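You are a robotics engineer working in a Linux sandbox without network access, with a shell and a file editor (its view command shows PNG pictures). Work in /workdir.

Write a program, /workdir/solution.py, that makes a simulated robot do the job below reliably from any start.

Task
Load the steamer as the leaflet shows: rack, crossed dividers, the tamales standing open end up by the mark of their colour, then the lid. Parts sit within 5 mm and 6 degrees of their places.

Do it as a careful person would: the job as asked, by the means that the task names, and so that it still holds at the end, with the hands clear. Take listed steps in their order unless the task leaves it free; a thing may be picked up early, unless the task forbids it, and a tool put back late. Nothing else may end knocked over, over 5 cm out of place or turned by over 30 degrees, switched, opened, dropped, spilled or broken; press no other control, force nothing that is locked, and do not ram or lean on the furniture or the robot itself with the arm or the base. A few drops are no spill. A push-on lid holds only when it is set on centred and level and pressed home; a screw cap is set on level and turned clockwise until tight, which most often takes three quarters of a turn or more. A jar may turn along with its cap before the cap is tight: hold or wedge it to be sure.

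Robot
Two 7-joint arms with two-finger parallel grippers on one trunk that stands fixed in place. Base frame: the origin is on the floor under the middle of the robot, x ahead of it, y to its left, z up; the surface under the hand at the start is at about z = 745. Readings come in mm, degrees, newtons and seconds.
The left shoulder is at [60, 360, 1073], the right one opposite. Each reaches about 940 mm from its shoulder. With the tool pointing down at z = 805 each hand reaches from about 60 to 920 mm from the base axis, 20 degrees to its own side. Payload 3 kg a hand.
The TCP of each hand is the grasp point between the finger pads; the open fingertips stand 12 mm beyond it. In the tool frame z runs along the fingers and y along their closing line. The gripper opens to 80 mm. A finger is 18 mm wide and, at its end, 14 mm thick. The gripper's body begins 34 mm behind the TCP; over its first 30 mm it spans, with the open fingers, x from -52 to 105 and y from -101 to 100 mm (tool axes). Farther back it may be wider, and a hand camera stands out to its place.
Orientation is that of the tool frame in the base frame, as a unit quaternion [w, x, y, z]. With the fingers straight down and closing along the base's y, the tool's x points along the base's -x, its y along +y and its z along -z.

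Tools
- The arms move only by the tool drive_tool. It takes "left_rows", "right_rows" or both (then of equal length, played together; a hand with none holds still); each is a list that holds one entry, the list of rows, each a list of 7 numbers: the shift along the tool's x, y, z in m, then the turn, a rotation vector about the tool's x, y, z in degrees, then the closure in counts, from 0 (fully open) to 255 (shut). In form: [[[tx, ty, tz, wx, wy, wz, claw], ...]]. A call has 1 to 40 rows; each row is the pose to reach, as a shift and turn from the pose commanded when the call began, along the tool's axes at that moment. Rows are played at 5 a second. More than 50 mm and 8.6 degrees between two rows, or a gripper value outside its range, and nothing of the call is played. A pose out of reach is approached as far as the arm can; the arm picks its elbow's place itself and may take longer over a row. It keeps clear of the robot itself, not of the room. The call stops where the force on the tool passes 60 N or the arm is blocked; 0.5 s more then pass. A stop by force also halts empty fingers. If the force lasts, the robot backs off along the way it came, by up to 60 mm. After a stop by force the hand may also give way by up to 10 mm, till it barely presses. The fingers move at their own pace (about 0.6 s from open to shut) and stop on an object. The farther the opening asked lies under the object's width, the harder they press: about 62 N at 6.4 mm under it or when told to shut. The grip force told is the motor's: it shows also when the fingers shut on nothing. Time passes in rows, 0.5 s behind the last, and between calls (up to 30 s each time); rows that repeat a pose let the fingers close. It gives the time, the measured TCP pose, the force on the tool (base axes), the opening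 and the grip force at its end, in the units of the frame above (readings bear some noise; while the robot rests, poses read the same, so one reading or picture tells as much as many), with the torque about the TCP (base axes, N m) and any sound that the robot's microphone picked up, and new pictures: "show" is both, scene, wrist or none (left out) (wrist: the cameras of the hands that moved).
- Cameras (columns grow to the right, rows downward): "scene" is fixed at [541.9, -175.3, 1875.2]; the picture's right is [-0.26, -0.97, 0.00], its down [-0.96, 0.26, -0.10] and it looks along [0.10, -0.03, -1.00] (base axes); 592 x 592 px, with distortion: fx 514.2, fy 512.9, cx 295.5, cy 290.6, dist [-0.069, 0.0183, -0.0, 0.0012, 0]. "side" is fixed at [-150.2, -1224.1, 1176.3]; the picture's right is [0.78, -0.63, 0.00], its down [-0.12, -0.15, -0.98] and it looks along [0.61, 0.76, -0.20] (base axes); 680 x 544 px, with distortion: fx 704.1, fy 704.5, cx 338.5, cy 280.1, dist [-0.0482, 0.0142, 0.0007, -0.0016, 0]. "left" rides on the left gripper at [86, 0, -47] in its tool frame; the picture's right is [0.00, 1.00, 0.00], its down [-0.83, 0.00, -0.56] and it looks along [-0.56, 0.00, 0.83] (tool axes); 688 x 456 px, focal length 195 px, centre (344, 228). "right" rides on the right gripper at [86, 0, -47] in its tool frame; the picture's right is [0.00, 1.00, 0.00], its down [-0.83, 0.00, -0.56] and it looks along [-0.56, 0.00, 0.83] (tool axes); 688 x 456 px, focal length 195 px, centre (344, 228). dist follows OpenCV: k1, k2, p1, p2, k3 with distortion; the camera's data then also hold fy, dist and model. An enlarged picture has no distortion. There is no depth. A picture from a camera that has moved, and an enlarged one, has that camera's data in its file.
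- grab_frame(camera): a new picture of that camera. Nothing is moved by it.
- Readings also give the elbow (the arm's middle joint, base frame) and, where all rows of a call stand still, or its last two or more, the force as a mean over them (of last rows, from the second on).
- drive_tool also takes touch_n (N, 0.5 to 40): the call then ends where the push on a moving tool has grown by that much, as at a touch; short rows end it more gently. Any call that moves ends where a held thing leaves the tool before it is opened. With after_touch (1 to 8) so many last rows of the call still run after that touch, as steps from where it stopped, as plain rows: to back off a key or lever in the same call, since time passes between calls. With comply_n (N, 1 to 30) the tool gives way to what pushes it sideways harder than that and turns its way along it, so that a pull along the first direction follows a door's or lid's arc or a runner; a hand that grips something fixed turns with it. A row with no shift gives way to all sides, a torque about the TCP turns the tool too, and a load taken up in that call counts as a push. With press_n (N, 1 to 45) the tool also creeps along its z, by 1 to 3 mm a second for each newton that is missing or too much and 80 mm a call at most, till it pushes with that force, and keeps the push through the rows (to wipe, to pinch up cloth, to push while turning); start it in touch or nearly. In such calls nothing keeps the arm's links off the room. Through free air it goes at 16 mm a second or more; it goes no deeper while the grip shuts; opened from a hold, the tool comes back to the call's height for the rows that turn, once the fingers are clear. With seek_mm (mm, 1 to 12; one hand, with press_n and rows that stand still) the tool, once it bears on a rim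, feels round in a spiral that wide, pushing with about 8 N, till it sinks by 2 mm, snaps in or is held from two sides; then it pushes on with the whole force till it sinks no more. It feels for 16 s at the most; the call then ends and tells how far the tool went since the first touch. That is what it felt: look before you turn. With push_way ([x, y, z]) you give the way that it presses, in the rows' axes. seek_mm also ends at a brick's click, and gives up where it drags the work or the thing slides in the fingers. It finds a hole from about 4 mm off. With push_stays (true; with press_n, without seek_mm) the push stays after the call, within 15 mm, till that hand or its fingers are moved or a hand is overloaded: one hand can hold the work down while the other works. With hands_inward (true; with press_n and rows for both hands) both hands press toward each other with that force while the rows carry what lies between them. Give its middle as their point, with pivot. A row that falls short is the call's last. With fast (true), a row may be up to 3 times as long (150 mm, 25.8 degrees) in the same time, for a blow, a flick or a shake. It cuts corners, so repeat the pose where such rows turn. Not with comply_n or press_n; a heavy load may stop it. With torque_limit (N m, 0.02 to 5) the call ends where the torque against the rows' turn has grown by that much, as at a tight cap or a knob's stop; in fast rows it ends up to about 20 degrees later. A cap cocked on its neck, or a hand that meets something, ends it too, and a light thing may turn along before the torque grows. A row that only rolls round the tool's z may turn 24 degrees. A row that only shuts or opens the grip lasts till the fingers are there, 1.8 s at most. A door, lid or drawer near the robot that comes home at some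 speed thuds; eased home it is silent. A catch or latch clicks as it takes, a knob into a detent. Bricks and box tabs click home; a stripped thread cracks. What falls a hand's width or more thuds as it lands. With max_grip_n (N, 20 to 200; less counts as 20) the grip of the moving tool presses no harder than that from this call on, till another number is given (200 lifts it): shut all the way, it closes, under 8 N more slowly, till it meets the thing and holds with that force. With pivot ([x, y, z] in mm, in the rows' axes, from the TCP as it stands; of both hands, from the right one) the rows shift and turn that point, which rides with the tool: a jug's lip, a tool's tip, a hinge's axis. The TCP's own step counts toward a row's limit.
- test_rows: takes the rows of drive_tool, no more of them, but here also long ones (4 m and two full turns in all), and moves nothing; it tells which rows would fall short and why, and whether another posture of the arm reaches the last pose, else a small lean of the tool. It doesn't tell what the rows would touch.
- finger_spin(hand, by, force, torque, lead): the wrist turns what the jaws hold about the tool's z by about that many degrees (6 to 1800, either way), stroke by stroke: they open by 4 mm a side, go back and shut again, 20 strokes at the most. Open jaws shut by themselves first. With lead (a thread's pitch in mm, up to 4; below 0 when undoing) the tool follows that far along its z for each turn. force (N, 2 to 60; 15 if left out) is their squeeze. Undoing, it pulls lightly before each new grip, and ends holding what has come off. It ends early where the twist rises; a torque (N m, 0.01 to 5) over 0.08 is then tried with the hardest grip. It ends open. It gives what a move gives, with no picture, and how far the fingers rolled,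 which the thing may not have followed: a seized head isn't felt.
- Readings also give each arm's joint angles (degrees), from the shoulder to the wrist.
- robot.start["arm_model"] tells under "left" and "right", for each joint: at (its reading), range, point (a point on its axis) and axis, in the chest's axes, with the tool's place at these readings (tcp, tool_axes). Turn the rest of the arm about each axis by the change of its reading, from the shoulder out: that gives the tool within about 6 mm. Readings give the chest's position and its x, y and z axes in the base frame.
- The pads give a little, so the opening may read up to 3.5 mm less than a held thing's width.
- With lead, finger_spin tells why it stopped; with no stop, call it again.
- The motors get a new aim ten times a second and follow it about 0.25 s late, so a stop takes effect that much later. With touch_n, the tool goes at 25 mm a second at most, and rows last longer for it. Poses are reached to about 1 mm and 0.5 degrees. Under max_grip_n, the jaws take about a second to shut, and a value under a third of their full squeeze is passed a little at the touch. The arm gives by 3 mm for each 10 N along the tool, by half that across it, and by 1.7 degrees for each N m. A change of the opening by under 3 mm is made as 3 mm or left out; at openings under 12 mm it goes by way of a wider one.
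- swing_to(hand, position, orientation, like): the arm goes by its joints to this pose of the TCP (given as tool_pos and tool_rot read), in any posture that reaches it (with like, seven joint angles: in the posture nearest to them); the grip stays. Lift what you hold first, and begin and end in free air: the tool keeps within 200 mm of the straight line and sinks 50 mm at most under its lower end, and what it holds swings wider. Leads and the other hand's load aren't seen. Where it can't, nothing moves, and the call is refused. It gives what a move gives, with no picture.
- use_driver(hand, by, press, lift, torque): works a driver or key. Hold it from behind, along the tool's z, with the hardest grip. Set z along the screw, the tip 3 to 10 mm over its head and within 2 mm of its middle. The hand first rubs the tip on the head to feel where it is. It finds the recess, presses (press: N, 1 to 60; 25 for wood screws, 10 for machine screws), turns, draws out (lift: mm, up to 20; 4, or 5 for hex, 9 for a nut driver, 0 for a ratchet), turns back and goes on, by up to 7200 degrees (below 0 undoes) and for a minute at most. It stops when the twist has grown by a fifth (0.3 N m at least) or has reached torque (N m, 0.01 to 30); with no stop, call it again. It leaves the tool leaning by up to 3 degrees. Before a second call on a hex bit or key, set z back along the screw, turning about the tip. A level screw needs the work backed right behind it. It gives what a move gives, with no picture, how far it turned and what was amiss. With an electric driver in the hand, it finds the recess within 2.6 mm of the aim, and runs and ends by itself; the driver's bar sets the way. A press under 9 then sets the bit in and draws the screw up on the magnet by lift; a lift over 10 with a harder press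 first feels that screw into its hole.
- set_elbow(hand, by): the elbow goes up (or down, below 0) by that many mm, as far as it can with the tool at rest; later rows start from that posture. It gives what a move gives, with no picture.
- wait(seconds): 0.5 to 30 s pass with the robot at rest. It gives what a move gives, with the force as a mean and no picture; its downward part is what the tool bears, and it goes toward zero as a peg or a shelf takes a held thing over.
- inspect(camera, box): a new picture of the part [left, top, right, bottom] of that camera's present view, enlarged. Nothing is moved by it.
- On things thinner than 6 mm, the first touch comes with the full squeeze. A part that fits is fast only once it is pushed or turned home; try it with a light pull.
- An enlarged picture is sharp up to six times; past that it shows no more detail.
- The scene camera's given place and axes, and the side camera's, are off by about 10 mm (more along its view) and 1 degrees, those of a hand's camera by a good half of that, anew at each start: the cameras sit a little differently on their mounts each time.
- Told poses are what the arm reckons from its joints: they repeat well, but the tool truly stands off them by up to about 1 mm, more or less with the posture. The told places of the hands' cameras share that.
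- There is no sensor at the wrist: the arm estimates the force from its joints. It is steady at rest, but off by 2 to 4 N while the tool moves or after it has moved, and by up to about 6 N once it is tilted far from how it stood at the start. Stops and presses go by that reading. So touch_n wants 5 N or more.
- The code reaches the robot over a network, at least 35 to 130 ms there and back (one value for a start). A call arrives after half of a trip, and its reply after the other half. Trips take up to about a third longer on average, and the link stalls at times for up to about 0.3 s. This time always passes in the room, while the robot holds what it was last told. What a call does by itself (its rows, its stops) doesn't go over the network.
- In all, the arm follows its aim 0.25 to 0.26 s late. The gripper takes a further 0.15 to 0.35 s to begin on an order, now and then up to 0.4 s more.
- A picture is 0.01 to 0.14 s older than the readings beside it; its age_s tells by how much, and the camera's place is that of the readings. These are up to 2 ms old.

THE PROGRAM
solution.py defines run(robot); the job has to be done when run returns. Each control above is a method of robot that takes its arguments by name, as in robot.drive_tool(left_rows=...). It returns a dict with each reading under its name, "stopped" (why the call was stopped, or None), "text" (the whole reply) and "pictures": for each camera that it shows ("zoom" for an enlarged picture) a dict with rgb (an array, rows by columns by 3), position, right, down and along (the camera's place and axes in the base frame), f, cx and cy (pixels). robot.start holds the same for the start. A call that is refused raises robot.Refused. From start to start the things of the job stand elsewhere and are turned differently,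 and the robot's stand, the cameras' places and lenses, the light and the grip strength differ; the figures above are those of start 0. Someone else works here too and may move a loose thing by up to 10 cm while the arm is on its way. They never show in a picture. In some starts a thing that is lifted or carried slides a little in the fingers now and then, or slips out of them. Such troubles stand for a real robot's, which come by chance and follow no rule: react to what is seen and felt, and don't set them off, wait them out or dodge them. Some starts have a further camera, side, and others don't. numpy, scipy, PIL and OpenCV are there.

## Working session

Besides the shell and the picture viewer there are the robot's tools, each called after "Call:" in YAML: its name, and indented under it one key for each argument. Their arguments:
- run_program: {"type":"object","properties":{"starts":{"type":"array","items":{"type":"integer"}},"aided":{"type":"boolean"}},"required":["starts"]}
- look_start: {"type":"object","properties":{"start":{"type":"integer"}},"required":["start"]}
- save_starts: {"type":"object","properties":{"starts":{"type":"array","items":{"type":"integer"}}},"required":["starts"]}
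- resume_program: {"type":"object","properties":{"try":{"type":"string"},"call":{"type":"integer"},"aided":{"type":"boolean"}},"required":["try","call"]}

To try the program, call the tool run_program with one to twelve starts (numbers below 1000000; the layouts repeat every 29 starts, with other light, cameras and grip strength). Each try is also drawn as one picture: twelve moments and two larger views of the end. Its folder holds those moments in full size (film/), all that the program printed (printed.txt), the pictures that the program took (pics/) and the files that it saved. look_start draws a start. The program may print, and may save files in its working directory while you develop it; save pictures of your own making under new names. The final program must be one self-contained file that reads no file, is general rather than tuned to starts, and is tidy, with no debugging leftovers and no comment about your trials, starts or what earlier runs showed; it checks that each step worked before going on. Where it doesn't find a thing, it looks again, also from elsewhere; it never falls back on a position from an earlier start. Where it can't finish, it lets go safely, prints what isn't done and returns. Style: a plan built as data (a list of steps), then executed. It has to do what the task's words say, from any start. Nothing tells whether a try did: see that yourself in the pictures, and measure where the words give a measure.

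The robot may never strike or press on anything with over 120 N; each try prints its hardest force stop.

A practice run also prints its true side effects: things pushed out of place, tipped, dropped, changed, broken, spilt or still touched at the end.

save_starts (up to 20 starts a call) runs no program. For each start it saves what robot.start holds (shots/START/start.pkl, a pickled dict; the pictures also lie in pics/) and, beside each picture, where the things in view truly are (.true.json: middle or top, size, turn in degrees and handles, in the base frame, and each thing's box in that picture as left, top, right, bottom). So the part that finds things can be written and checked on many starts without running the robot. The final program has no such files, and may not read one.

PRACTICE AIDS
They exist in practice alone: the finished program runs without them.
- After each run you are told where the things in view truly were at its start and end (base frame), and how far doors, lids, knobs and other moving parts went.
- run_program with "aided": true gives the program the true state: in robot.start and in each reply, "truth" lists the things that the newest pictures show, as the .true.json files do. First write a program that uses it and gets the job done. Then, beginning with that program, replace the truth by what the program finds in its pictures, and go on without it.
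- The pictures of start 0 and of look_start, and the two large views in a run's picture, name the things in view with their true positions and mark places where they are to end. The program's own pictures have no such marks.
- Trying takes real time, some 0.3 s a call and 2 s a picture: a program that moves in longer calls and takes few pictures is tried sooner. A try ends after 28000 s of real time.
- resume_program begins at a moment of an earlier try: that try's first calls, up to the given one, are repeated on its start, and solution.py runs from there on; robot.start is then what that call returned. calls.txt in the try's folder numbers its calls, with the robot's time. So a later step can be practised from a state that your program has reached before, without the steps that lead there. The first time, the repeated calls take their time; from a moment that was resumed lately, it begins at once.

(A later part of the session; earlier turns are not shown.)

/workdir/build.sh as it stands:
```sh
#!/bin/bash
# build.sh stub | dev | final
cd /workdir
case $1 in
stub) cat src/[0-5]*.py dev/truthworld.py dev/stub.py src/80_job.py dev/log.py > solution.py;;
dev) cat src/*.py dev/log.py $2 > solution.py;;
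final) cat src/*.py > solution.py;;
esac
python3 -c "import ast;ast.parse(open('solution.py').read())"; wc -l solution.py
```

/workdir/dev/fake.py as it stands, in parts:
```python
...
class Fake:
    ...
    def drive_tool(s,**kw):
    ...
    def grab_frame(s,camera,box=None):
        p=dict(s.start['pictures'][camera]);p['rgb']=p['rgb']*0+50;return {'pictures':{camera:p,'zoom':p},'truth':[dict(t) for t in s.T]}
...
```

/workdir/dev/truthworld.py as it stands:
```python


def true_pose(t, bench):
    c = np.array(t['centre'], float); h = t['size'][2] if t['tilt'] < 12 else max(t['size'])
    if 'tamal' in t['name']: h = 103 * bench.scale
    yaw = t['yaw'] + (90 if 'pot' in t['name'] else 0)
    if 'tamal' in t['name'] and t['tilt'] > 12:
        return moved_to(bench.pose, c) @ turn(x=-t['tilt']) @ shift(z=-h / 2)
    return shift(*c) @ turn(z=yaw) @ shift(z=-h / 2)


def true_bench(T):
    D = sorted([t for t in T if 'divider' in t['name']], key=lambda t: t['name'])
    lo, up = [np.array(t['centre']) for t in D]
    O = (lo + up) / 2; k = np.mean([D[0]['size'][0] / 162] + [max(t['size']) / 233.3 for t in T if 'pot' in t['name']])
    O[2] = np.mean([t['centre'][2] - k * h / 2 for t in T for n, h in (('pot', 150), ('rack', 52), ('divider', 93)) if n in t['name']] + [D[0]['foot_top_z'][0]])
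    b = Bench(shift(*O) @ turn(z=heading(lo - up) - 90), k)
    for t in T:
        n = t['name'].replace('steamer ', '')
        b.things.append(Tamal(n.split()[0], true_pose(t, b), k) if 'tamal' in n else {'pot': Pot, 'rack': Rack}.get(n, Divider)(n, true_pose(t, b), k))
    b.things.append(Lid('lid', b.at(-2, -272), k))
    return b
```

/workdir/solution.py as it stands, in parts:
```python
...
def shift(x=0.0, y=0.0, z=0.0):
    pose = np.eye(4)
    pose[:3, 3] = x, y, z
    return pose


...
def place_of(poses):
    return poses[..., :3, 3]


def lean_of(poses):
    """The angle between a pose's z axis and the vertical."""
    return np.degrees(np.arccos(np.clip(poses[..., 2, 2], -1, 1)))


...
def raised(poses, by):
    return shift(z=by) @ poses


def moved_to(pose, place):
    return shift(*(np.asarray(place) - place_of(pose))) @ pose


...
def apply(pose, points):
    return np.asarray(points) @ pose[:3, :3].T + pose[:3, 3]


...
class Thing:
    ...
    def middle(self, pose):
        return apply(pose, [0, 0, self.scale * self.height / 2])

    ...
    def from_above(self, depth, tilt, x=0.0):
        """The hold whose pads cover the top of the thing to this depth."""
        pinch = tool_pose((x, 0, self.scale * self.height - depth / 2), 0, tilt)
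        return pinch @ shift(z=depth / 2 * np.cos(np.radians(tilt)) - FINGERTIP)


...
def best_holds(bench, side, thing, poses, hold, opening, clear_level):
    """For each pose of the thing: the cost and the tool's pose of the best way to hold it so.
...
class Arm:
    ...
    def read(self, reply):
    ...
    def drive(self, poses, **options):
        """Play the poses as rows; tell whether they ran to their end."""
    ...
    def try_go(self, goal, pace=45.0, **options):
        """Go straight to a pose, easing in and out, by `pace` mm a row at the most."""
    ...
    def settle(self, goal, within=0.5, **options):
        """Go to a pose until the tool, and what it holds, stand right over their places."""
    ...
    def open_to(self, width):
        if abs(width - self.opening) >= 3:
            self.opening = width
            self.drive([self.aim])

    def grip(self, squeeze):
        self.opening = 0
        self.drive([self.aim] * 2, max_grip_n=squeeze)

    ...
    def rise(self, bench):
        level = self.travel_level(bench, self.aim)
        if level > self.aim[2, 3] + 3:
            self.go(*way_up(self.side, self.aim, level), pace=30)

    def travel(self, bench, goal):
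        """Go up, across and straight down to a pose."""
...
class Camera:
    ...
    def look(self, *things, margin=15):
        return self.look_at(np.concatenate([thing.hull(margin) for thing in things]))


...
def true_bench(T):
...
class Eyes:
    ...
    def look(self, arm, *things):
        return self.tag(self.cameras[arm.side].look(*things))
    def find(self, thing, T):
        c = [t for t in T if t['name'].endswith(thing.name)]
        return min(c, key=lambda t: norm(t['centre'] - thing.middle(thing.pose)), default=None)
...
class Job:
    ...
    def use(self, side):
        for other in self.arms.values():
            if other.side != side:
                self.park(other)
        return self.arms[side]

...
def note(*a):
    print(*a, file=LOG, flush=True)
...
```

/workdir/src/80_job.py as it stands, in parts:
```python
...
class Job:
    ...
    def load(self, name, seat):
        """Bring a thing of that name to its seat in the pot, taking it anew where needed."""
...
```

```bash
cd /workdir && ./build.sh stub && cat >> solution.py <<'EOF'
def _run(robot):
    job = Job(robot); R = robot.robot
    seen = {(t['name'], tuple(t['centre'])): t for t in robot.start['truth']}
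    job.bench = job.eyes.bench = b = true_bench(list(seen.values()))
    arm = job.use('right')
    def poll(n):
        o = [(arm.width, robot.last['right_finger_force'], 0)]; t0 = robot.last['time_s']
        for i in range(n):
            r = R.test_rows(right_rows=[[[0,0,0,0,0,0,100]]])
            if 'right_gripper_width' not in r:
                if i % 4: continue
                r = R.wait(seconds=0.5)
            o.append((r['right_gripper_width'], r['right_finger_force'], r['time_s'] - t0))
        note(o)
        s = [o[0]]
        for x in o[1:]:
            if abs(x[0]-s[-1][0]) > .25 or abs(x[1]-s[-1][1]) > 2: s.append(x)
        return ' '.join('%.1f/%.0f' % x[:2] + ('@%.1f' % x[2] if x[2] else '') for x in s) + ' (%.1f)' % np.mean([x[1] for x in o])
    arm.rise(b); arm.grip(200); f = robot.last['right_finger_force']
    note(R.test_rows(right_rows=[[[0,0,0,0,0,0,100]]])['text'])
    e = []
    for i in range(10):
        arm.open_to(32 + 2*i); arm.open_to(25); e.append(round(arm.width - 25, 1))
    print('k %.3f full %.0f' % (b.scale, f), *e)
    T = [t for t in b.things if 'tamal' in t.name and apply(inv(b.pose), place_of(t.pose))[1] < 0 and lean_of(t.pose) < 5][:6]
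    for i, t in enumerate(T):
        c, p = best_holds(b, 'right', t, t.pose[None], t.from_above(10,0), 42, 0)
        if c[0] == np.inf: continue
        arm.rise(b); arm.open_to(42); arm.travel(b, p[0]); arm.settle(p[0])
        w = 26 * b.scale - (1, 1.5, 2, 2.5, 3, 4)[i]
        arm.open_to(w); a = poll(20)
        arm.try_go(raised(arm.aim, 12), pace=5); c = poll(12)
        e = job.eyes.find(t, job.eyes.look(arm, t).truth)
        arm.try_go(raised(arm.aim, -11), pace=5); arm.open_to(40)
        print(t.name[0], place_of(t.pose)[:2].astype(int), '%.1f:' % w, a, 'up', c, round((e['centre'] - t.middle(t.pose))[2]))
    arm.rise(b)
EOF
```

```text
992 solution.py
```

Call:
run_program:
  starts: [7,3,14,36,32]
  aided: true

```text
start 7: the program ran to its end; ended at 191 s after 325 calls; force stops 0; side effects: ts tamal yellow0 on the floor; ts tamal green0 broken; picture: runs/018_start7/film.png
truly, at the start (base frame, mm): steamer pot middle [773.0, -39.0, 828.0], turned -90.0 degrees; steamer rack middle [852.0, 235.0, 776.0], turned -90.0 degrees; lower divider middle [847.0, 104.0, 798.0], turned 0.0 degrees; upper divider middle [849.0, -182.0, 798.0], turned 0.0 degrees; green tamal middle [672.0, -401.0, 803.0], turned 136.0 degrees; green tamal middle [642.0, -229.0, 803.0], turned -90.0 degrees; green tamal middle [709.0, 222.0, 803.0], turned -90.0 degrees; red tamal middle [712.0, -301.0, 803.0], turned -90.0 degrees; red tamal middle [710.0, 150.0, 803.0], turned -90.0 degrees; red tamal middle [639.0, 293.0, 803.0], turned -90.0 degrees; pink tamal middle [712.0, -229.0, 803.0], turned -90.0 degrees; pink tamal middle [707.0, 334.0, 803.0], turned -178.0 degrees; pink tamal middle [639.0, 221.0, 803.0], turned -90.0 degrees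; yellow tamal middle [766.0, -425.0, 803.0], turned -106.0 degrees; yellow tamal middle [642.0, -301.0, 803.0], turned -90.0 degrees; yellow tamal middle [640.0, 150.0, 803.0], turned -90.0 degrees
truly, at the end (base frame, mm): steamer pot middle [773.0, -39.0, 828.0], turned -90.0 degrees; steamer rack middle [852.0, 235.0, 776.0], turned -90.0 degrees; lower divider middle [847.0, 104.0, 798.0], turned 0.0 degrees; upper divider middle [849.0, -182.0, 798.0], turned 0.0 degrees; green tamal middle [672.0, -401.0, 803.0], turned 136.0 degrees; green tamal middle [642.0, -230.0, 803.0], turned -85.0 degrees; green tamal middle [709.0, 222.0, 803.0], turned -90.0 degrees; red tamal middle [712.0, -301.0, 803.0], turned -90.0 degrees; red tamal middle [710.0, 150.0, 803.0], turned -90.0 degrees; red tamal middle [639.0, 293.0, 803.0], turned -90.0 degrees; pink tamal middle [711.0, -229.0, 803.0], turned -90.0 degrees; pink tamal middle [707.0, 334.0, 803.0], turned -178.0 degrees; pink tamal middle [639.0, 221.0, 803.0], turned -90.0 degrees; yellow tamal middle [767.0, -709.0, 10.0], turned -180.0 degrees; yellow tamal middle [642.0, -301.0, 803.0], turned -90.0 degrees; yellow tamal middle [640.0, 150.0, 803.0], turned -90.0 degrees
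k 1.062 full 16 0.0 0.0 0.0 0.0 0.0 0.0 0.0 0.0 0.0 0.0
  ! 31 right [-1.1  1.5  2.2] ['stopped in row 1 (right hand): the held thing left']
g [ 672 -401] 26.6: 26.6/13 26.4/0@1.3 (2.3) up 26.4/0 (0.0) 0
  ! 42 right [0.4 0.5 1.2] ['stopped in row 3 (right hand): the held thing left']
g [ 642 -229] 26.1: 26.8/2 (1.2) up 25.9/0 (0.1) 0
r [ 712 -301] 25.6: 26.8/3 (2.0) up 26.7/2 (1.9) 12
p [ 712 -229] 25.1: 26.2/3 (3.1) up 26.2/3 (3.1) 12
y [ 766 -425] 24.6: 25.9/4 (3.5) up 25.9/4 (3.5) 12
  ! 74 right rise [-0.2  0.9  0.6] ['heard: thud, thud']
y [ 642 -301] 23.6: 25.6/5 (4.6) up 25.5/5 (4.6) 11

start 3: the program ran to its end; ended at 164 s after 325 calls; force stops 0; side effects: ts tamal green0 broken; ts tamal red0 broken; picture: runs/018_start3/film.png
truly, at the start (base frame, mm): steamer pot middle [720.0, -81.0, 840.0], turned -94.0 degrees; steamer rack middle [826.0, 174.0, 790.0], turned -91.0 degrees; lower divider middle [819.0, 48.0, 811.0], turned -1.0 degrees; upper divider middle [815.0, -225.0, 811.0], turned -1.0 degrees; green tamal middle [612.0, -408.0, 816.0], turned -91.0 degrees; green tamal middle [614.0, -270.0, 816.0], turned -91.0 degrees; green tamal middle [688.0, 163.0, 816.0], turned -91.0 degrees; red tamal middle [681.0, -340.0, 816.0], turned -91.0 degrees; red tamal middle [687.0, 94.0, 816.0], turned -91.0 degrees; red tamal middle [622.0, 233.0, 816.0], turned -91.0 degrees; pink tamal middle [682.0, -271.0, 816.0], turned -91.0 degrees; pink tamal middle [724.0, 310.0, 806.0], turned 142.0 degrees; pink tamal middle [621.0, 164.0, 816.0], turned -91.0 degrees; yellow tamal middle [706.0, -441.0, 816.0], turned -84.0 degrees; yellow tamal middle [613.0, -339.0, 816.0], turned -91.0 degrees; yellow tamal middle [620.0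, 95.0, 816.0], turned -91.0 degrees
truly, at the end (base frame, mm): steamer pot middle [720.0, -81.0, 840.0], turned -94.0 degrees; steamer rack middle [826.0, 174.0, 790.0], turned -91.0 degrees; lower divider middle [819.0, 48.0, 811.0], turned -1.0 degrees; upper divider middle [815.0, -225.0, 811.0], turned -1.0 degrees; green tamal middle [612.0, -408.0, 816.0], turned -90.0 degrees; green tamal middle [615.0, -270.0, 816.0], turned -91.0 degrees; green tamal middle [688.0, 163.0, 816.0], turned -91.0 degrees; red tamal middle [680.0, -339.0, 816.0], turned -93.0 degrees; red tamal middle [687.0, 94.0, 816.0], turned -91.0 degrees; red tamal middle [622.0, 233.0, 816.0], turned -91.0 degrees; pink tamal middle [681.0, -271.0, 816.0], turned -91.0 degrees; pink tamal middle [724.0, 310.0, 806.0], turned 142.0 degrees; pink tamal middle [621.0, 164.0, 816.0], turned -91.0 degrees; yellow tamal middle [706.0, -441.0, 816.0], turned -84.0 degrees; yellow tamal middle [614.0, -339.0, 816.0], turned -91.0 degrees; yellow tamal middle [620.0, 95.0, 816.0], turned -91.0 degrees
k 1.025 full 46 0.0 0.0 0.0 0.0 0.0 0.0 0.0 0.0 0.0 0.0
  ! 33 right open_to [0.2 0.6 0.5] ['stopped in row 1 (right hand): the held thing left']
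g [ 612 -408] 25.6: 21.8/35 25.2/0@1.1 (6.0) up 25.2/0 (0.1) 0
g [ 614 -270] 25.1: 26.1/5 (5.1) up 26.1/5 (4.8) 12
  ! 52 right [0.4 1.5 0.6] ['stopped in row 1 (right hand): the held thing left']
r [ 681 -340] 24.6: 23.4/49 24.6/0@1.1 (8.3) up 24.6/0 (0.2) 0
p [ 682 -271] 24.1: 25.7/8 (8.1) up 25.7/8 (7.6) 12
y [ 706 -441] 23.6: 25.4/9 (9.4) up 25.4/9 (9.3) 12
y [ 613 -339] 22.6: 25.0/15 (15.8) up 25.0/16 (15.6) 12

start 14: the program ran to its end; ended at 183 s after 326 calls; force stops 0; side effects: none; picture: runs/018_start14/film.png
truly, at the start (base frame, mm): steamer pot middle [809.0, -189.0, 843.0], turned -92.0 degrees; steamer rack middle [888.0, 64.0, 791.0], turned -94.0 degrees; lower divider middle [874.0, -65.0, 813.0], turned -4.0 degrees; upper divider middle [853.0, -343.0, 813.0], turned -4.0 degrees; green tamal middle [657.0, -598.0, 808.0], turned 61.0 degrees; green tamal middle [645.0, -377.0, 818.0], turned -94.0 degrees; green tamal middle [747.0, 62.0, 818.0], turned -94.0 degrees; red tamal middle [709.0, -453.0, 818.0], turned -94.0 degrees; red tamal middle [742.0, -9.0, 818.0], turned -94.0 degrees; red tamal middle [683.0, 137.0, 818.0], turned -94.0 degrees; pink tamal middle [714.0, -382.0, 818.0], turned -94.0 degrees; pink tamal middle [752.0, 132.0, 818.0], turned -94.0 degrees; pink tamal middle [678.0, 67.0, 818.0], turned -94.0 degrees; yellow tamal middle [704.0, -523.0, 818.0], turned -94.0 degrees; yellow tamal middle [640.0, -448.0, 818.0], turned -94.0 degrees; yellow tamal middle [673.0, -4.0, 818.0], turned -94.0 degrees
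truly, at the end (base frame, mm): steamer pot middle [809.0, -189.0, 843.0], turned -92.0 degrees; steamer rack middle [888.0, 64.0, 791.0], turned -94.0 degrees; lower divider middle [874.0, -65.0, 813.0], turned -4.0 degrees; upper divider middle [853.0, -343.0, 813.0], turned -4.0 degrees; green tamal middle [657.0, -598.0, 808.0], turned 61.0 degrees; green tamal middle [645.0, -377.0, 818.0], turned -94.0 degrees; green tamal middle [747.0, 62.0, 818.0], turned -94.0 degrees; red tamal middle [708.0, -453.0, 818.0], turned -94.0 degrees; red tamal middle [742.0, -9.0, 818.0], turned -94.0 degrees; red tamal middle [683.0, 137.0, 818.0], turned -94.0 degrees; pink tamal middle [715.0, -382.0, 818.0], turned -94.0 degrees; pink tamal middle [752.0, 132.0, 818.0], turned -94.0 degrees; pink tamal middle [678.0, 67.0, 818.0], turned -94.0 degrees; yellow tamal middle [704.0, -522.0, 818.0], turned -94.0 degrees; yellow tamal middle [640.0, -448.0, 818.0], turned -94.0 degrees; yellow tamal middle [673.0, -4.0, 818.0], turned -94.0 degrees
k 1.050 full 26 0.0 0.0 0.0 0.0 0.0 0.0 0.0 0.0 0.0 0.0
g [ 657 -598] 26.3: 26.6/2 (2.2) up 26.6/2 (2.3) 13
g [ 645 -377] 25.8: 26.4/2 (2.6) up 26.3/3 (2.4) 12
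r [ 709 -453] 25.3: 26.3/3 (3.2) up 26.3/4 (3.4) 12
p [ 714 -382] 24.8: 25.9/5 (5.3) up 25.9/5 (5.4) 12
y [ 704 -523] 24.3: 25.8/7 (6.6) up 25.9/7 (6.8) 12
y [ 640 -448] 23.3: 25.2/8 (8.1) up 25.2/8 (8.0) 12

start 36: the program ran to its end; ended at 200 s after 325 calls; force stops 0; side effects: none; picture: runs/018_start36/film.png
truly, at the start (base frame, mm): steamer pot middle [773.0, -39.0, 828.0], turned -90.0 degrees; steamer rack middle [852.0, 235.0, 776.0], turned -90.0 degrees; lower divider middle [847.0, 104.0, 798.0], turned 0.0 degrees; upper divider middle [849.0, -182.0, 798.0], turned 0.0 degrees; green tamal middle [672.0, -401.0, 803.0], turned 136.0 degrees; green tamal middle [642.0, -229.0, 803.0], turned -90.0 degrees; green tamal middle [709.0, 222.0, 803.0], turned -90.0 degrees; red tamal middle [712.0, -301.0, 803.0], turned -90.0 degrees; red tamal middle [710.0, 150.0, 803.0], turned -90.0 degrees; red tamal middle [639.0, 293.0, 803.0], turned -90.0 degrees; pink tamal middle [712.0, -229.0, 803.0], turned -90.0 degrees; pink tamal middle [707.0, 334.0, 803.0], turned -178.0 degrees; pink tamal middle [639.0, 221.0, 803.0], turned -90.0 degrees; yellow tamal middle [766.0, -425.0, 803.0], turned -106.0 degrees; yellow tamal middle [642.0, -301.0, 803.0], turned -90.0 degrees; yellow tamal middle [640.0, 150.0, 803.0], turned -90.0 degrees
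truly, at the end (base frame, mm): steamer pot middle [773.0, -39.0, 828.0], turned -90.0 degrees; steamer rack middle [852.0, 235.0, 776.0], turned -90.0 degrees; lower divider middle [847.0, 104.0, 798.0], turned 0.0 degrees; upper divider middle [849.0, -182.0, 798.0], turned 0.0 degrees; green tamal middle [672.0, -401.0, 803.0], turned 136.0 degrees; green tamal middle [641.0, -230.0, 803.0], turned -90.0 degrees; green tamal middle [709.0, 222.0, 803.0], turned -90.0 degrees; red tamal middle [712.0, -301.0, 803.0], turned -90.0 degrees; red tamal middle [710.0, 150.0, 803.0], turned -90.0 degrees; red tamal middle [639.0, 293.0, 803.0], turned -90.0 degrees; pink tamal middle [712.0, -229.0, 803.0], turned -90.0 degrees; pink tamal middle [707.0, 333.0, 803.0], turned -178.0 degrees; pink tamal middle [639.0, 221.0, 803.0], turned -90.0 degrees; yellow tamal middle [766.0, -425.0, 803.0], turned -106.0 degrees; yellow tamal middle [642.0, -301.0, 803.0], turned -90.0 degrees; yellow tamal middle [640.0, 150.0, 803.0], turned -90.0 degrees
k 1.062 full 42 0.2 0.2 0.2 0.2 0.2 0.2 0.2 0.2 0.2 0.2
  ! 31 right open_to [ 0.3 -1.  -1. ] ['stopped in row 1 (right hand): the held thing left']
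g [ 672 -401] 26.6: 25.9/6 (6.3) up 25.9/6 (6.2) 11
g [ 642 -229] 26.1: 26.3/3 (3.3) up 26.3/4 (3.2) 11
r [ 712 -301] 25.6: 26.3/4 (4.3) up 26.3/5 (4.5) 12
p [ 712 -229] 25.1: 25.5/8 (8.4) up 25.5/9 (8.6) 12
y [ 766 -425] 24.6: 25.2/8 (7.5) up 25.2/8 (7.6) 12
y [ 642 -301] 23.6: 24.8/9 (8.7) up 24.8/8 (8.4) 11

start 32: the program ran to its end; ended at 189 s after 322 calls; force stops 0; side effects: ts tamal green0 broken; picture: runs/018_start32/film.png
truly, at the start (base frame, mm): steamer pot middle [720.0, -81.0, 840.0], turned -94.0 degrees; steamer rack middle [826.0, 174.0, 790.0], turned -91.0 degrees; lower divider middle [819.0, 48.0, 811.0], turned -1.0 degrees; upper divider middle [815.0, -225.0, 811.0], turned -1.0 degrees; green tamal middle [612.0, -408.0, 816.0], turned -91.0 degrees; green tamal middle [614.0, -270.0, 816.0], turned -91.0 degrees; green tamal middle [688.0, 163.0, 816.0], turned -91.0 degrees; red tamal middle [681.0, -340.0, 816.0], turned -91.0 degrees; red tamal middle [687.0, 94.0, 816.0], turned -91.0 degrees; red tamal middle [622.0, 233.0, 816.0], turned -91.0 degrees; pink tamal middle [682.0, -271.0, 816.0], turned -91.0 degrees; pink tamal middle [724.0, 310.0, 806.0], turned 142.0 degrees; pink tamal middle [621.0, 164.0, 816.0], turned -91.0 degrees; yellow tamal middle [706.0, -441.0, 816.0], turned -84.0 degrees; yellow tamal middle [613.0, -339.0, 816.0], turned -91.0 degrees; yellow tamal middle [620.0, 95.0, 816.0], turned -91.0 degrees
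truly, at the end (base frame, mm): steamer pot middle [720.0, -81.0, 840.0], turned -94.0 degrees; steamer rack middle [826.0, 174.0, 790.0], turned -91.0 degrees; lower divider middle [819.0, 48.0, 811.0], turned -1.0 degrees; upper divider middle [815.0, -225.0, 811.0], turned -1.0 degrees; green tamal middle [612.0, -408.0, 816.0], turned -90.0 degrees; green tamal middle [614.0, -270.0, 816.0], turned -91.0 degrees; green tamal middle [688.0, 163.0, 816.0], turned -91.0 degrees; red tamal middle [680.0, -340.0, 816.0], turned -91.0 degrees; red tamal middle [687.0, 94.0, 816.0], turned -91.0 degrees; red tamal middle [622.0, 233.0, 816.0], turned -91.0 degrees; pink tamal middle [681.0, -271.0, 816.0], turned -91.0 degrees; pink tamal middle [724.0, 310.0, 806.0], turned 142.0 degrees; pink tamal middle [621.0, 164.0, 816.0], turned -91.0 degrees; yellow tamal middle [707.0, -440.0, 816.0], turned -84.0 degrees; yellow tamal middle [614.0, -339.0, 816.0], turned -91.0 degrees; yellow tamal middle [620.0, 95.0, 816.0], turned -91.0 degrees
k 1.025 full 34 0.1 0.1 0.1 0.1 0.1 0.1 0.1 0.1 0.1 0.1
g [ 612 -408] 25.6: 23.2/35 25.7/0@1.3 (5.9) up 25.7/0 (0.1) 0
g [ 614 -270] 25.1: 25.7/4 (4.7) up 25.7/4 (4.5) 11
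r [ 681 -340] 24.6: 25.4/4 (4.3) up 25.4/4 (4.6) 12
p [ 682 -271] 24.1: 25.1/9 (8.8) up 25.1/9 (8.8) 12
  ! 68 right [-0.9 -3.1  0.5] ['stopped in row 4 (right hand): the held thing left']
y [ 706 -441] 23.6: 25.1/9 (9.1) up 22.0/0 (0.1) 0
y [ 613 -339] 22.6: 24.2/15 (15.1) up 24.2/15 (14.6) 12
```

```bash
cd /workdir && sed -n 8,14p runs/018_start36/log.txt | cut -c1-300; grep -n "^\[" runs/018_start36/log.txt | head -3 | cut -c1-400; grep -n "held thing" runs/018_start*/log.txt | cut -c1-330; grep -B3 -A3 "^68 " runs/018_start32/log.txt | cut -c1-250
```

```text
7 7.6 r open_to [ 619.8 -242.4 1100.3] F [ 0.2  0.4 -0.3] w 25.2 q [  7   3   5 110   0  66  12]
8 8.9 r open_to [ 619.8 -242.4 1100.3] F [ 0.2  0.2 -0.3] w 34.0 q [  7   3   5 110   0  66  12]
9 9.9 r open_to [ 619.8 -242.4 1100.3] F [ 0.3  0.2 -0.5] w 25.2 q [  7   3   5 110   0  66  12]
10 11.2 r open_to [ 619.8 -242.4 1100.3] F [ 0.1  0.1 -0.5] w 35.9 q [  7   3   5 110   0  66  12]
11 12.2 r open_to [ 619.8 -242.4 1100.3] F [ 0.1  0.5 -0.5] w 25.2 q [  7   3   5 110   0  66  12]
12 13.3 r open_to [ 619.8 -242.4 1100.3] F [ 0.3  0.2 -0.5] w 38.1 q [  7   3   5 110   0  66  12]
13 14.5 r open_to [ 619.8 -242.4 1100.3] F [ 0.2  0.3 -0.6] w 25.2 q [  7   3   5 110   0  66  12]
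33:[(25.9, 6.3, 0), (25.9, 5.9, 1.2999999999999972), (25.9, 6.1, 3.0), (25.9, 6.7, 4.600000000000001), (25.9, 6.3, 6.299999999999997), (25.9, 6.3, 8.0)]
35:[(25.9, 6.1, 0), (25.9, 6.3, 1.2000000000000028), (25.9, 6.3, 2.8999999999999986), (25.9, 6.2, 4.799999999999997)]
45:[(26.3, 3.3, 0), (26.3, 3.6, 1.2000000000000028), (26.3, 3.3, 2.799999999999997), (26.3, 3.2, 4.5), (26.3, 3.3, 6.200000000000003), (26.3, 3.0, 7.900000000000006)]
runs/018_start3/log.txt:34:33 37.5 r open_to [ 611.7 -408.1  870.1] F [0.2 0.6 0.5] w 21.8 q [ -2  19  -3 126   2  35  75] stopped in row 1 (right hand): the held thing left the tool; the commanded pose is now the measured one
runs/018_start3/log.txt:58:52 88.7 r [ 681.1 -339.8  871.7] F [0.4 1.5 0.6] w 24.6 q [  4  28  -2 112   2  41  82] stopped in row 1 (right hand): the held thing left the tool; the commanded pose is now the measured one
runs/018_start32/log.txt:78:68 152.1 r [ 706.2 -440.7  882.8] F [-0.9 -3.1  0.5] w 22.0 q [ -4  31  -4 104   3  45  75] stopped in row 4 (right hand): the held thing left the tool; the commanded pose is now the measured one
runs/018_start36/log.txt:32:31 42.1 r open_to [ 672.5 -400.9  860.2] F [ 0.3 -1.  -1. ] w 25.9 q [ -13   28   10  113   -7   39 -165] stopped in row 1 (right hand): the held thing left the tool; the commanded pose is now the measured one
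runs/018_start7/log.txt:33:31 48.8 r [ 671.9 -401.2  860.5] F [-1.1  1.5  2.2] w 26.4 q [ -15   28   12  113   -9   39 -164] stopped in row 1 (right hand): the held thing left the tool; the commanded pose is now the measured one
runs/018_start7/log.txt:46:42 82.0 r [ 641.8 -229.1  868.2] F [0.4 0.5 1.2] w 25.9 q [ 21  25  -9 117   6  38  78] stopped in row 3 (right hand): the held thing left the tool; the commanded pose is now the measured one
66 140.7 r settle [ 706.2 -441.   871.1] F [-0.9 -3.4  0.8] w 40.0 q [ -4  32  -4 104   3  44  75]
67 141.9 r open_to [ 706.2 -441.   871. ] F [-0.8 -3.3  0.7] w 25.1 q [ -4  32  -4 104   3  44  75]
[(25.1, 8.8, 0), (25.1, 9.2, 1.299999999999983), (25.1, 9.1, 3.0), (25.1, 9.1, 4.699999999999989), (25.1, 9.3, 6.299999999999983), (25.1, 9.0, 8.0)]
68 152.1 r [ 706.2 -440.7  882.8] F [-0.9 -3.1  0.5] w 22.0 q [ -4  31  -4 104   3  45  75] stopped in row 4 (right hand): the held thing left the tool; the commanded pose is now the measured one
[(22.0, 0.1, 0), (22.0, 0.0, 1.200000000000017), (22.0, 0.0, 2.9000000000000057), (22.0, 0.1, 4.599999999999994)]
69 inspect right
70 158.7 r [ 706.5 -440.2  875.1] F [-0.1 -2.2  2.2] w 22.0 q [ -4  32  -4 104   3  44  75]
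```

```bash
cd /workdir && ./build.sh stub && cat >> solution.py <<'EOF'
def _run(robot):
    job = Job(robot); R = robot.robot
    seen = {(t['name'], tuple(t['centre'])): t for t in robot.start['truth']}
    job.bench = job.eyes.bench = b = true_bench(list(seen.values()))
    arm = job.use('right'); arm.robot = R
    T = [t for t in b.things if 'tamal' in t.name and apply(inv(b.pose), place_of(t.pose))[1] < 0 and lean_of(t.pose) < 5][:6]
    t = T[1]
    c, p = best_holds(b, 'right', t, t.pose[None], t.from_above(10,0), 70, 0)
    arm.rise(b); arm.drive([arm.aim], max_grip_n=20); arm.open_to(42); arm.travel(b, p[0]); arm.settle(p[0])
    def row(w, dx=0): return R.drive_tool(right_rows=[[[dx,0,0,0,0,0,255*(1-w/80)]]])
    for i, g in enumerate((0,.4,.8,1.2,1.6,2,2.4,3,0,.4,.8,1.2)):
        r = row(70 if i < 8 else 42); r = R.wait(seconds=1); t0 = r['time_s']; w = 26 * b.scale - g
        r = row(w, 0.0012 * (-1) ** i); s = 'STOP' if r['stopped'] else ''; o = []
        for j in range(14):
            o.append((r['right_gripper_width'], r['right_finger_force'], r['time_s'] - t0))
            r = R.grab_frame(camera='left')
        note(w, s, o); k = [o[0]]
        for x in o[1:]:
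            if abs(x[0]-k[-1][0]) > .25 or abs(x[1]-k[-1][1]) > 1.6: k.append(x)
        print('%.1f' % w, s, *['%.1f/%.0f@%.1f' % x for x in k], 'end %.1f' % o[-1][2])
    row(42)
EOF
```

```text
992 solution.py
```

Call:
run_program:
  starts: [3,32]
  aided: true

```text
start 3: the program crashed; ended at 18 s after 14 calls; force stops 0; side effects: ts tamal green1 is still touched; picture: runs/019_start3/film.png
truly, at the start (base frame, mm): steamer pot middle [720.0, -81.0, 840.0], turned -94.0 degrees; steamer rack middle [826.0, 174.0, 790.0], turned -91.0 degrees; lower divider middle [819.0, 48.0, 811.0], turned -1.0 degrees; upper divider middle [815.0, -225.0, 811.0], turned -1.0 degrees; green tamal middle [612.0, -408.0, 816.0], turned -91.0 degrees; green tamal middle [614.0, -270.0, 816.0], turned -91.0 degrees; green tamal middle [688.0, 163.0, 816.0], turned -91.0 degrees; red tamal middle [681.0, -340.0, 816.0], turned -91.0 degrees; red tamal middle [687.0, 94.0, 816.0], turned -91.0 degrees; red tamal middle [622.0, 233.0, 816.0], turned -91.0 degrees; pink tamal middle [682.0, -271.0, 816.0], turned -91.0 degrees; pink tamal middle [724.0, 310.0, 806.0], turned 142.0 degrees; pink tamal middle [621.0, 164.0, 816.0], turned -91.0 degrees; yellow tamal middle [706.0, -441.0, 816.0], turned -84.0 degrees; yellow tamal middle [613.0, -339.0, 816.0], turned -91.0 degrees; yellow tamal middle [620.0, 95.0, 816.0], turned -91.0 degrees
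truly, at the end (base frame, mm): steamer pot middle [720.0, -81.0, 840.0], turned -94.0 degrees; steamer rack middle [826.0, 174.0, 790.0], turned -91.0 degrees; lower divider middle [819.0, 48.0, 811.0], turned -1.0 degrees; upper divider middle [815.0, -225.0, 811.0], turned -1.0 degrees; green tamal middle [612.0, -408.0, 816.0], turned -91.0 degrees; green tamal middle [614.0, -270.0, 816.0], turned -91.0 degrees; green tamal middle [688.0, 163.0, 816.0], turned -91.0 degrees; red tamal middle [681.0, -340.0, 816.0], turned -91.0 degrees; red tamal middle [687.0, 94.0, 816.0], turned -91.0 degrees; red tamal middle [622.0, 233.0, 816.0], turned -91.0 degrees; pink tamal middle [682.0, -271.0, 816.0], turned -91.0 degrees; pink tamal middle [724.0, 310.0, 806.0], turned 142.0 degrees; pink tamal middle [621.0, 164.0, 816.0], turned -91.0 degrees; yellow tamal middle [706.0, -441.0, 816.0], turned -84.0 degrees; yellow tamal middle [613.0, -339.0, 816.0], turned -91.0 degrees; yellow tamal middle [620.0, 95.0, 816.0], turned -91.0 degrees
Traceback (most recent call last):
  File "solution.py", line 992, in run
    _run(SPY)
    ~~~~^^^^^
  File "solution.py", line 1007, in _run
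    o.append((r['right_gripper_width'], r['right_finger_force'], r['time_s'] - t0))
              ~^^^^^^^^^^^^^^^^^^^^^^^
KeyError: 'right_gripper_width'

start 32: the program crashed; ended at 17 s after 13 calls; force stops 0; side effects: ts tamal green1 is still touched; picture: runs/019_start32/film.png
truly, at the start (base frame, mm): steamer pot middle [720.0, -81.0, 840.0], turned -94.0 degrees; steamer rack middle [826.0, 174.0, 790.0], turned -91.0 degrees; lower divider middle [819.0, 48.0, 811.0], turned -1.0 degrees; upper divider middle [815.0, -225.0, 811.0], turned -1.0 degrees; green tamal middle [612.0, -408.0, 816.0], turned -91.0 degrees; green tamal middle [614.0, -270.0, 816.0], turned -91.0 degrees; green tamal middle [688.0, 163.0, 816.0], turned -91.0 degrees; red tamal middle [681.0, -340.0, 816.0], turned -91.0 degrees; red tamal middle [687.0, 94.0, 816.0], turned -91.0 degrees; red tamal middle [622.0, 233.0, 816.0], turned -91.0 degrees; pink tamal middle [682.0, -271.0, 816.0], turned -91.0 degrees; pink tamal middle [724.0, 310.0, 806.0], turned 142.0 degrees; pink tamal middle [621.0, 164.0, 816.0], turned -91.0 degrees; yellow tamal middle [706.0, -441.0, 816.0], turned -84.0 degrees; yellow tamal middle [613.0, -339.0, 816.0], turned -91.0 degrees; yellow tamal middle [620.0, 95.0, 816.0], turned -91.0 degrees
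truly, at the end (base frame, mm): steamer pot middle [720.0, -81.0, 840.0], turned -94.0 degrees; steamer rack middle [826.0, 174.0, 790.0], turned -91.0 degrees; lower divider middle [819.0, 48.0, 811.0], turned -1.0 degrees; upper divider middle [815.0, -225.0, 811.0], turned -1.0 degrees; green tamal middle [612.0, -408.0, 816.0], turned -91.0 degrees; green tamal middle [614.0, -270.0, 816.0], turned -91.0 degrees; green tamal middle [688.0, 163.0, 816.0], turned -91.0 degrees; red tamal middle [681.0, -340.0, 816.0], turned -91.0 degrees; red tamal middle [687.0, 94.0, 816.0], turned -91.0 degrees; red tamal middle [622.0, 233.0, 816.0], turned -91.0 degrees; pink tamal middle [682.0, -271.0, 816.0], turned -91.0 degrees; pink tamal middle [724.0, 310.0, 806.0], turned 142.0 degrees; pink tamal middle [621.0, 164.0, 816.0], turned -91.0 degrees; yellow tamal middle [706.0, -441.0, 816.0], turned -84.0 degrees; yellow tamal middle [613.0, -339.0, 816.0], turned -91.0 degrees; yellow tamal middle [620.0, 95.0, 816.0], turned -91.0 degrees
Traceback (most recent call last):
  File "solution.py", line 992, in run
    _run(SPY)
    ~~~~^^^^^
  File "solution.py", line 1007, in _run
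    o.append((r['right_gripper_width'], r['right_finger_force'], r['time_s'] - t0))
              ~^^^^^^^^^^^^^^^^^^^^^^^
KeyError: 'right_gripper_width'
```

```bash
cd /workdir && ./build.sh stub && cat >> solution.py <<'EOF'
def _run(robot):
    job = Job(robot); R = robot.robot
    seen = {(t['name'], tuple(t['centre'])): t for t in robot.start['truth']}
    job.bench = job.eyes.bench = b = true_bench(list(seen.values()))
    arm = job.use('right'); arm.robot = R
    T = [t for t in b.things if 'tamal' in t.name and apply(inv(b.pose), place_of(t.pose))[1] < 0 and lean_of(t.pose) < 5][:6]
    t = T[1]
    c, p = best_holds(b, 'right', t, t.pose[None], t.from_above(10,0), 70, 0)
    def row(ws, dy=0, dx=0): return R.drive_tool(right_rows=[[[dx/1000,dy/1000,0,0,0,0,255*(1-w/80)] for w in ws]])
    def rd(r): return r['right_gripper_width'], r['right_finger_force'], round(r['time_s'] - t0, 1)
    arm.rise(b); t0=0; print('full', rd(row([0]*3)), [rd(row([w]*3)) for w in (20,1,20,2)])
    arm.drive([arm.aim], max_grip_n=20); arm.open_to(42); arm.travel(b, p[0]); arm.settle(p[0])
    rng = np.random.default_rng(int(robot.start['pictures']['left']['rgb'].sum())); out = []
    for i in range(170):
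        g = rng.uniform(0, 4); mode = rng.choice(['A', 'A', 'B', 'C', 'D']); off = rng.normal(0, .8); w = 26 * b.scale - g
        arm.opening = 70 if mode == 'D' else 42; arm.drive([arm.aim, arm.aim, p[0] @ shift(y=off)])
        off = (inv(p[0]) @ arm.pose)[1, 3]; t0 = 0
        if mode == 'A': r = row([w])
        if mode == 'C': r = row(np.linspace(42, w, 6)[1:])
        if mode in 'BD':
            r = row([w] * (4 if mode == 'B' else 1), dx=1.2); arm.aim = arm.aim @ shift(1.2)
        t0 = r['time_s']; o = [rd(r)] + [rd(R.wait(seconds=.5)) for j in range(2)]
        if r['stopped']: arm.read(r); arm.aim = moved_to(arm.aim, place_of(arm.pose))
        out.append((mode, g, w, off, bool(r['stopped']), o))
    pickle.dump(out, open('grip.pkl', 'wb'))
    row([42])
EOF
```

```text
992 solution.py
```

Call:
run_program:
  starts: [3,61,90]
  aided: true

```text
start 3: the program ran to its end; ended at 931 s after 696 calls; force stops 0; side effects: ts tamal green1 broken; picture: runs/020_start3/film.png
truly, at the start (base frame, mm): steamer pot middle [720.0, -81.0, 840.0], turned -94.0 degrees; steamer rack middle [826.0, 174.0, 790.0], turned -91.0 degrees; lower divider middle [819.0, 48.0, 811.0], turned -1.0 degrees; upper divider middle [815.0, -225.0, 811.0], turned -1.0 degrees; green tamal middle [612.0, -408.0, 816.0], turned -91.0 degrees; green tamal middle [614.0, -270.0, 816.0], turned -91.0 degrees; green tamal middle [688.0, 163.0, 816.0], turned -91.0 degrees; red tamal middle [681.0, -340.0, 816.0], turned -91.0 degrees; red tamal middle [687.0, 94.0, 816.0], turned -91.0 degrees; red tamal middle [622.0, 233.0, 816.0], turned -91.0 degrees; pink tamal middle [682.0, -271.0, 816.0], turned -91.0 degrees; pink tamal middle [724.0, 310.0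, 806.0], turned 142.0 degrees; pink tamal middle [621.0, 164.0, 816.0], turned -91.0 degrees; yellow tamal middle [706.0, -441.0, 816.0], turned -84.0 degrees; yellow tamal middle [613.0, -339.0, 816.0], turned -91.0 degrees; yellow tamal middle [620.0, 95.0, 816.0], turned -91.0 degrees
truly, at the end (base frame, mm): steamer pot middle [720.0, -81.0, 840.0], turned -94.0 degrees; steamer rack middle [826.0, 174.0, 790.0], turned -91.0 degrees; lower divider middle [819.0, 47.0, 811.0], turned -1.0 degrees; upper divider middle [815.0, -225.0, 811.0], turned -1.0 degrees; green tamal middle [612.0, -408.0, 816.0], turned -91.0 degrees; green tamal middle [614.0, -270.0, 816.0], turned -91.0 degrees; green tamal middle [688.0, 163.0, 816.0], turned -91.0 degrees; red tamal middle [681.0, -340.0, 816.0], turned -91.0 degrees; red tamal middle [687.0, 94.0, 816.0], turned -91.0 degrees; red tamal middle [622.0, 233.0, 816.0], turned -91.0 degrees; pink tamal middle [682.0, -271.0, 816.0], turned -91.0 degrees; pink tamal middle [724.0, 310.0, 806.0], turned 142.0 degrees; pink tamal middle [621.0, 164.0, 816.0], turned -91.0 degrees; yellow tamal middle [706.0, -441.0, 816.0], turned -84.0 degrees; yellow tamal middle [613.0, -339.0, 816.0], turned -91.0 degrees; yellow tamal middle [620.0, 95.0, 816.0], turned -91.0 degrees
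full (0.0, 46.4, 5.6) [(20.0, 0.0, 7.0), (0.0, 45.8, 8.6), (20.0, 0.1, 10.1), (2.0, 0.0, 11.5)]

start 61: the program ran to its end; ended at 939 s after 700 calls; force stops 0; side effects: ts tamal green1 broken; picture: runs/020_start61/film.png
truly, at the start (base frame, mm): steamer pot middle [720.0, -81.0, 840.0], turned -94.0 degrees; steamer rack middle [826.0, 174.0, 790.0], turned -91.0 degrees; lower divider middle [819.0, 48.0, 811.0], turned -1.0 degrees; upper divider middle [815.0, -225.0, 811.0], turned -1.0 degrees; green tamal middle [612.0, -408.0, 816.0], turned -91.0 degrees; green tamal middle [614.0, -270.0, 816.0], turned -91.0 degrees; green tamal middle [688.0, 163.0, 816.0], turned -91.0 degrees; red tamal middle [681.0, -340.0, 816.0], turned -91.0 degrees; red tamal middle [687.0, 94.0, 816.0], turned -91.0 degrees; red tamal middle [622.0, 233.0, 816.0], turned -91.0 degrees; pink tamal middle [682.0, -271.0, 816.0], turned -91.0 degrees; pink tamal middle [724.0, 310.0, 806.0], turned 142.0 degrees; pink tamal middle [621.0, 164.0, 816.0], turned -91.0 degrees; yellow tamal middle [706.0, -441.0, 816.0], turned -84.0 degrees; yellow tamal middle [613.0, -339.0, 816.0], turned -91.0 degrees; yellow tamal middle [620.0, 95.0, 816.0], turned -91.0 degrees
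truly, at the end (base frame, mm): steamer pot middle [720.0, -81.0, 840.0], turned -94.0 degrees; steamer rack middle [826.0, 174.0, 790.0], turned -91.0 degrees; lower divider middle [819.0, 47.0, 811.0], turned -1.0 degrees; upper divider middle [815.0, -225.0, 811.0], turned -1.0 degrees; green tamal middle [612.0, -408.0, 816.0], turned -91.0 degrees; green tamal middle [615.0, -270.0, 816.0], turned -91.0 degrees; green tamal middle [688.0, 163.0, 816.0], turned -91.0 degrees; red tamal middle [681.0, -340.0, 816.0], turned -91.0 degrees; red tamal middle [687.0, 94.0, 816.0], turned -91.0 degrees; red tamal middle [622.0, 233.0, 816.0], turned -91.0 degrees; pink tamal middle [682.0, -271.0, 816.0], turned -91.0 degrees; pink tamal middle [724.0, 310.0, 806.0], turned 142.0 degrees; pink tamal middle [621.0, 164.0, 816.0], turned -91.0 degrees; yellow tamal middle [706.0, -441.0, 816.0], turned -84.0 degrees; yellow tamal middle [613.0, -339.0, 816.0], turned -91.0 degrees; yellow tamal middle [620.0, 95.0, 816.0], turned -91.0 degrees
full (0.0, 35.2, 7.7) [(20.1, 0.1, 9.3), (0.0, 35.6, 10.9), (20.1, 0.0, 12.5), (2.0, 0.1, 13.9)]

start 90: the program ran to its end; ended at 947 s after 696 calls; force stops 0; side effects: ts tamal green1 broken; picture: runs/020_start90/film.png
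truly, at the start (base frame, mm): steamer pot middle [720.0, -81.0, 840.0], turned -94.0 degrees; steamer rack middle [826.0, 174.0, 790.0], turned -91.0 degrees; lower divider middle [819.0, 48.0, 811.0], turned -1.0 degrees; upper divider middle [815.0, -225.0, 811.0], turned -1.0 degrees; green tamal middle [612.0, -408.0, 816.0], turned -91.0 degrees; green tamal middle [614.0, -270.0, 816.0], turned -91.0 degrees; green tamal middle [688.0, 163.0, 816.0], turned -91.0 degrees; red tamal middle [681.0, -340.0, 816.0], turned -91.0 degrees; red tamal middle [687.0, 94.0, 816.0], turned -91.0 degrees; red tamal middle [622.0, 233.0, 816.0], turned -91.0 degrees; pink tamal middle [682.0, -271.0, 816.0], turned -91.0 degrees; pink tamal middle [724.0, 310.0, 806.0], turned 142.0 degrees; pink tamal middle [621.0, 164.0, 816.0], turned -91.0 degrees; yellow tamal middle [706.0, -441.0, 816.0], turned -84.0 degrees; yellow tamal middle [613.0, -339.0, 816.0], turned -91.0 degrees; yellow tamal middle [620.0, 95.0, 816.0], turned -91.0 degrees
truly, at the end (base frame, mm): steamer pot middle [720.0, -81.0, 840.0], turned -94.0 degrees; steamer rack middle [826.0, 174.0, 790.0], turned -91.0 degrees; lower divider middle [819.0, 47.0, 811.0], turned -1.0 degrees; upper divider middle [815.0, -225.0, 811.0], turned -1.0 degrees; green tamal middle [612.0, -408.0, 816.0], turned -91.0 degrees; green tamal middle [615.0, -269.0, 816.0], turned -91.0 degrees; green tamal middle [688.0, 163.0, 816.0], turned -91.0 degrees; red tamal middle [681.0, -340.0, 816.0], turned -91.0 degrees; red tamal middle [687.0, 94.0, 816.0], turned -91.0 degrees; red tamal middle [622.0, 233.0, 816.0], turned -91.0 degrees; pink tamal middle [682.0, -271.0, 816.0], turned -91.0 degrees;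 pink tamal middle [724.0, 310.0, 806.0], turned 142.0 degrees; pink tamal middle [621.0, 164.0, 816.0], turned -91.0 degrees; yellow tamal middle [706.0, -441.0, 816.0], turned -84.0 degrees; yellow tamal middle [613.0, -339.0, 816.0], turned -91.0 degrees; yellow tamal middle [620.0, 95.0, 816.0], turned -91.0 degrees
full (0.0, 48.1, 5.3) [(20.0, 0.1, 6.9), (0.0, 48.0, 8.5), (20.0, 0.1, 10.1), (2.0, 0.1, 11.6)]
```

```bash
cd /workdir && python3 -c "import matplotlib" ; cat > /tmp/g.py <<'EOF'
import pickle,sys
for s in sys.argv[1:]:
    o=pickle.load(open(f'runs/020_start{s}/grip.pkl','rb'))
    print(s)
    for i,(m,g,w,off,st,r) in enumerate(o):
        odd=st or max(x[1] for x in r)-min(x[1] for x in r)>2.2 and m!='D'
        if i<14 or odd and i<110: print(i,m,'%.1f off %.1f'%(w,off),'S' if st else '',*['%.1f/%.0f'%x[:2] for x in (r if odd or m=='D' else r[:1])],end=' | ')
    print()
EOF
python3 /tmp/g.py 3 61 90
```

```text
3
0 D 24.6 off 1.5  55.1/0 40.0/0 25.6/9 | 1 C 24.0 off -0.4  25.4/10 | 2 D 23.4 off -0.5  54.9/0 39.8/0 26.0/7 | 3 A 24.5 off -0.6  25.7/8 | 4 B 23.9 off 0.3  27.0/2 25.6/9 25.6/9 | 5 B 23.8 off 0.8  26.5/15 25.5/9 25.5/9 | 6 D 25.8 off 0.7  55.4/0 40.4/0 28.3/0 | 7 D 23.8 off -0.1  54.9/0 39.8/0 26.0/7 | 8 D 25.6 off 1.2  54.9/0 39.8/0 26.1/6 | 9 D 24.5 off 0.8  55.2/0 40.2/0 25.6/9 | 10 D 22.7 off 0.6  55.2/0 40.2/0 26.3/6 | 11 C 25.5 off 1.2  26.3/4 | 12 D 25.5 off 1.1  54.9/0 39.6/0 27.6/0 | 13 A 25.7 off 1.1  26.3/0 | 14 C 24.1 off -0.7  26.3/0 23.8/3 23.8/3 | 31 B 23.8 off 1.0  30.2/0 22.9/9 22.9/9 | 34 B 23.5 off 0.7  27.2/0 23.8/4 23.8/4 | 37 B 23.5 off 2.0  27.0/0 23.0/9 23.0/9 | 47 B 23.3 off 0.2  24.3/4 22.9/10 22.9/10 | 49 B 24.6 off -1.3  26.9/0 24.2/2 24.2/3 | 61 A 23.0 off -0.0 S 20.0/40 23.4/0 23.4/0 | 
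61
0 D 23.3 off -0.5  52.4/0 30.3/0 24.8/8 | 1 B 24.0 off -0.4  25.5/7 | 2 A 24.1 off 0.3 S 19.0/20 24.5/0 24.5/0 | 3 D 26.3 off 1.1  50.3/0 30.3/0 26.2/0 | 4 D 23.0 off -0.1  51.0/0 29.6/0 23.5/0 | 5 B 24.2 off 0.4  26.5/0 | 6 D 24.2 off 0.5  49.6/0 29.6/0 25.5/0 | 7 A 22.9 off -0.9  22.4/0 | 8 A 24.5 off -0.9  23.5/0 | 9 D 24.7 off -0.9  50.7/0 26.9/0 23.8/0 | 10 D 26.3 off -1.0  53.7/0 32.0/0 26.9/0 | 11 A 23.4 off 0.9  25.8/0 | 12 C 23.1 off 0.9  22.8/0 | 13 D 23.5 off -0.8  52.4/0 30.3/0 23.5/0 | 
90
0 A 25.7 off -1.5  22.5/39 25.6/0 25.6/0 | 1 A 25.0 off -1.0  26.6/0 | 2 A 23.7 off -1.0  23.7/0 | 3 C 25.8 off 1.6  25.9/0 | 4 C 25.7 off 0.5  26.9/0 | 5 A 26.0 off 0.5  27.4/0 | 6 C 23.6 off -0.7  24.6/0 | 7 A 25.2 off -0.7  25.2/0 | 8 C 26.4 off 0.7  26.3/0 | 9 A 23.8 off 0.6  23.2/0 | 10 A 24.6 off -0.8  24.4/0 | 11 A 24.6 off -0.9  24.5/0 | 12 B 25.7 off 0.4  26.7/0 | 13 B 26.6 off 0.4  30.0/0 | Traceback (most recent call last):
  File "<string>", line 1, in <module>
    import matplotlib
ModuleNotFoundError: No module named 'matplotlib'
```

```bash
cd /workdir && ./build.sh stub && cat >> solution.py <<'EOF'
def _run(robot):
    job = Job(robot); R = robot.robot
    seen = {(t['name'], tuple(t['centre'])): t for t in robot.start['truth']}
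    job.bench = job.eyes.bench = b = true_bench(list(seen.values()))
    arm = job.use('right'); arm.robot = R
    T = [t for t in b.things if 'tamal' in t.name and apply(inv(b.pose), place_of(t.pose))[1] < 0 and lean_of(t.pose) < 5][:6]
    def row(ws, dy=0, dx=0): return R.drive_tool(right_rows=[[[dx/1000,dy/1000,0,0,0,0,255*(1-w/80)] for w in ws]])
    def rd(r): return r['right_gripper_width'], r['right_finger_force']
    arm.rise(b); print('k %.3f full' % b.scale, rd(row([0]*3)))
    rng = np.random.default_rng(int(robot.start['pictures']['left']['rgb'].sum())); out = []
    for n, t in enumerate(T):
        c, p = best_holds(b, 'right', t, t.pose[None], t.from_above(10,0), 44, 0)
        if c[0] == np.inf: continue
        arm.open_to(42); arm.travel(b, p[0]); arm.settle(p[0])
        if b.scale > 1.04:
            w = 26 * b.scale - (4, 4.6, 5.2, 5.8, 6.4, 7.2)[n]
            o = [rd(row([w]))] + [rd(R.wait(seconds=s)) for s in (.5, 5, 20)]
            print(t.name[0], '%.1f' % w, *['%.1f/%.0f' % x for x in o]); row([42] * 3); continue
        for i in range(45):
            g = rng.uniform(2, 4); mode = rng.choice(['A', 'A', 'B']); off = rng.normal(0, .8); w = 26 * b.scale - g
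            arm.opening = rng.choice([34, 38, 42]); arm.drive([arm.aim, arm.aim, p[0] @ shift(y=off)])
            off = (inv(p[0]) @ arm.pose)[1, 3]
            if mode == 'A': r = row([w])
            else: r = row([w] * 3, dx=1.2); arm.aim = arm.aim @ shift(1.2)
            o = [rd(r)] + [rd(R.wait(seconds=.5)) for j in range(1)]
            if r['stopped']: arm.read(r); arm.aim = moved_to(arm.aim, place_of(arm.pose))
            jump = o[-1][1] < 1.2 or o[-1][0] < w
            out.append((n, mode, g, w, off, arm.opening, bool(r['stopped']), o, jump))
            if jump or r['stopped']: print(n, i, mode, 'g %.1f off %.1f' % (g, off), arm.opening, bool(r['stopped']), o)
            if jump: break
        arm.opening = 42; row([42] * 3)
    pickle.dump(out, open('grip.pkl', 'wb')); print(len(out)); arm.rise(b)
EOF
```

```text
992 solution.py
```

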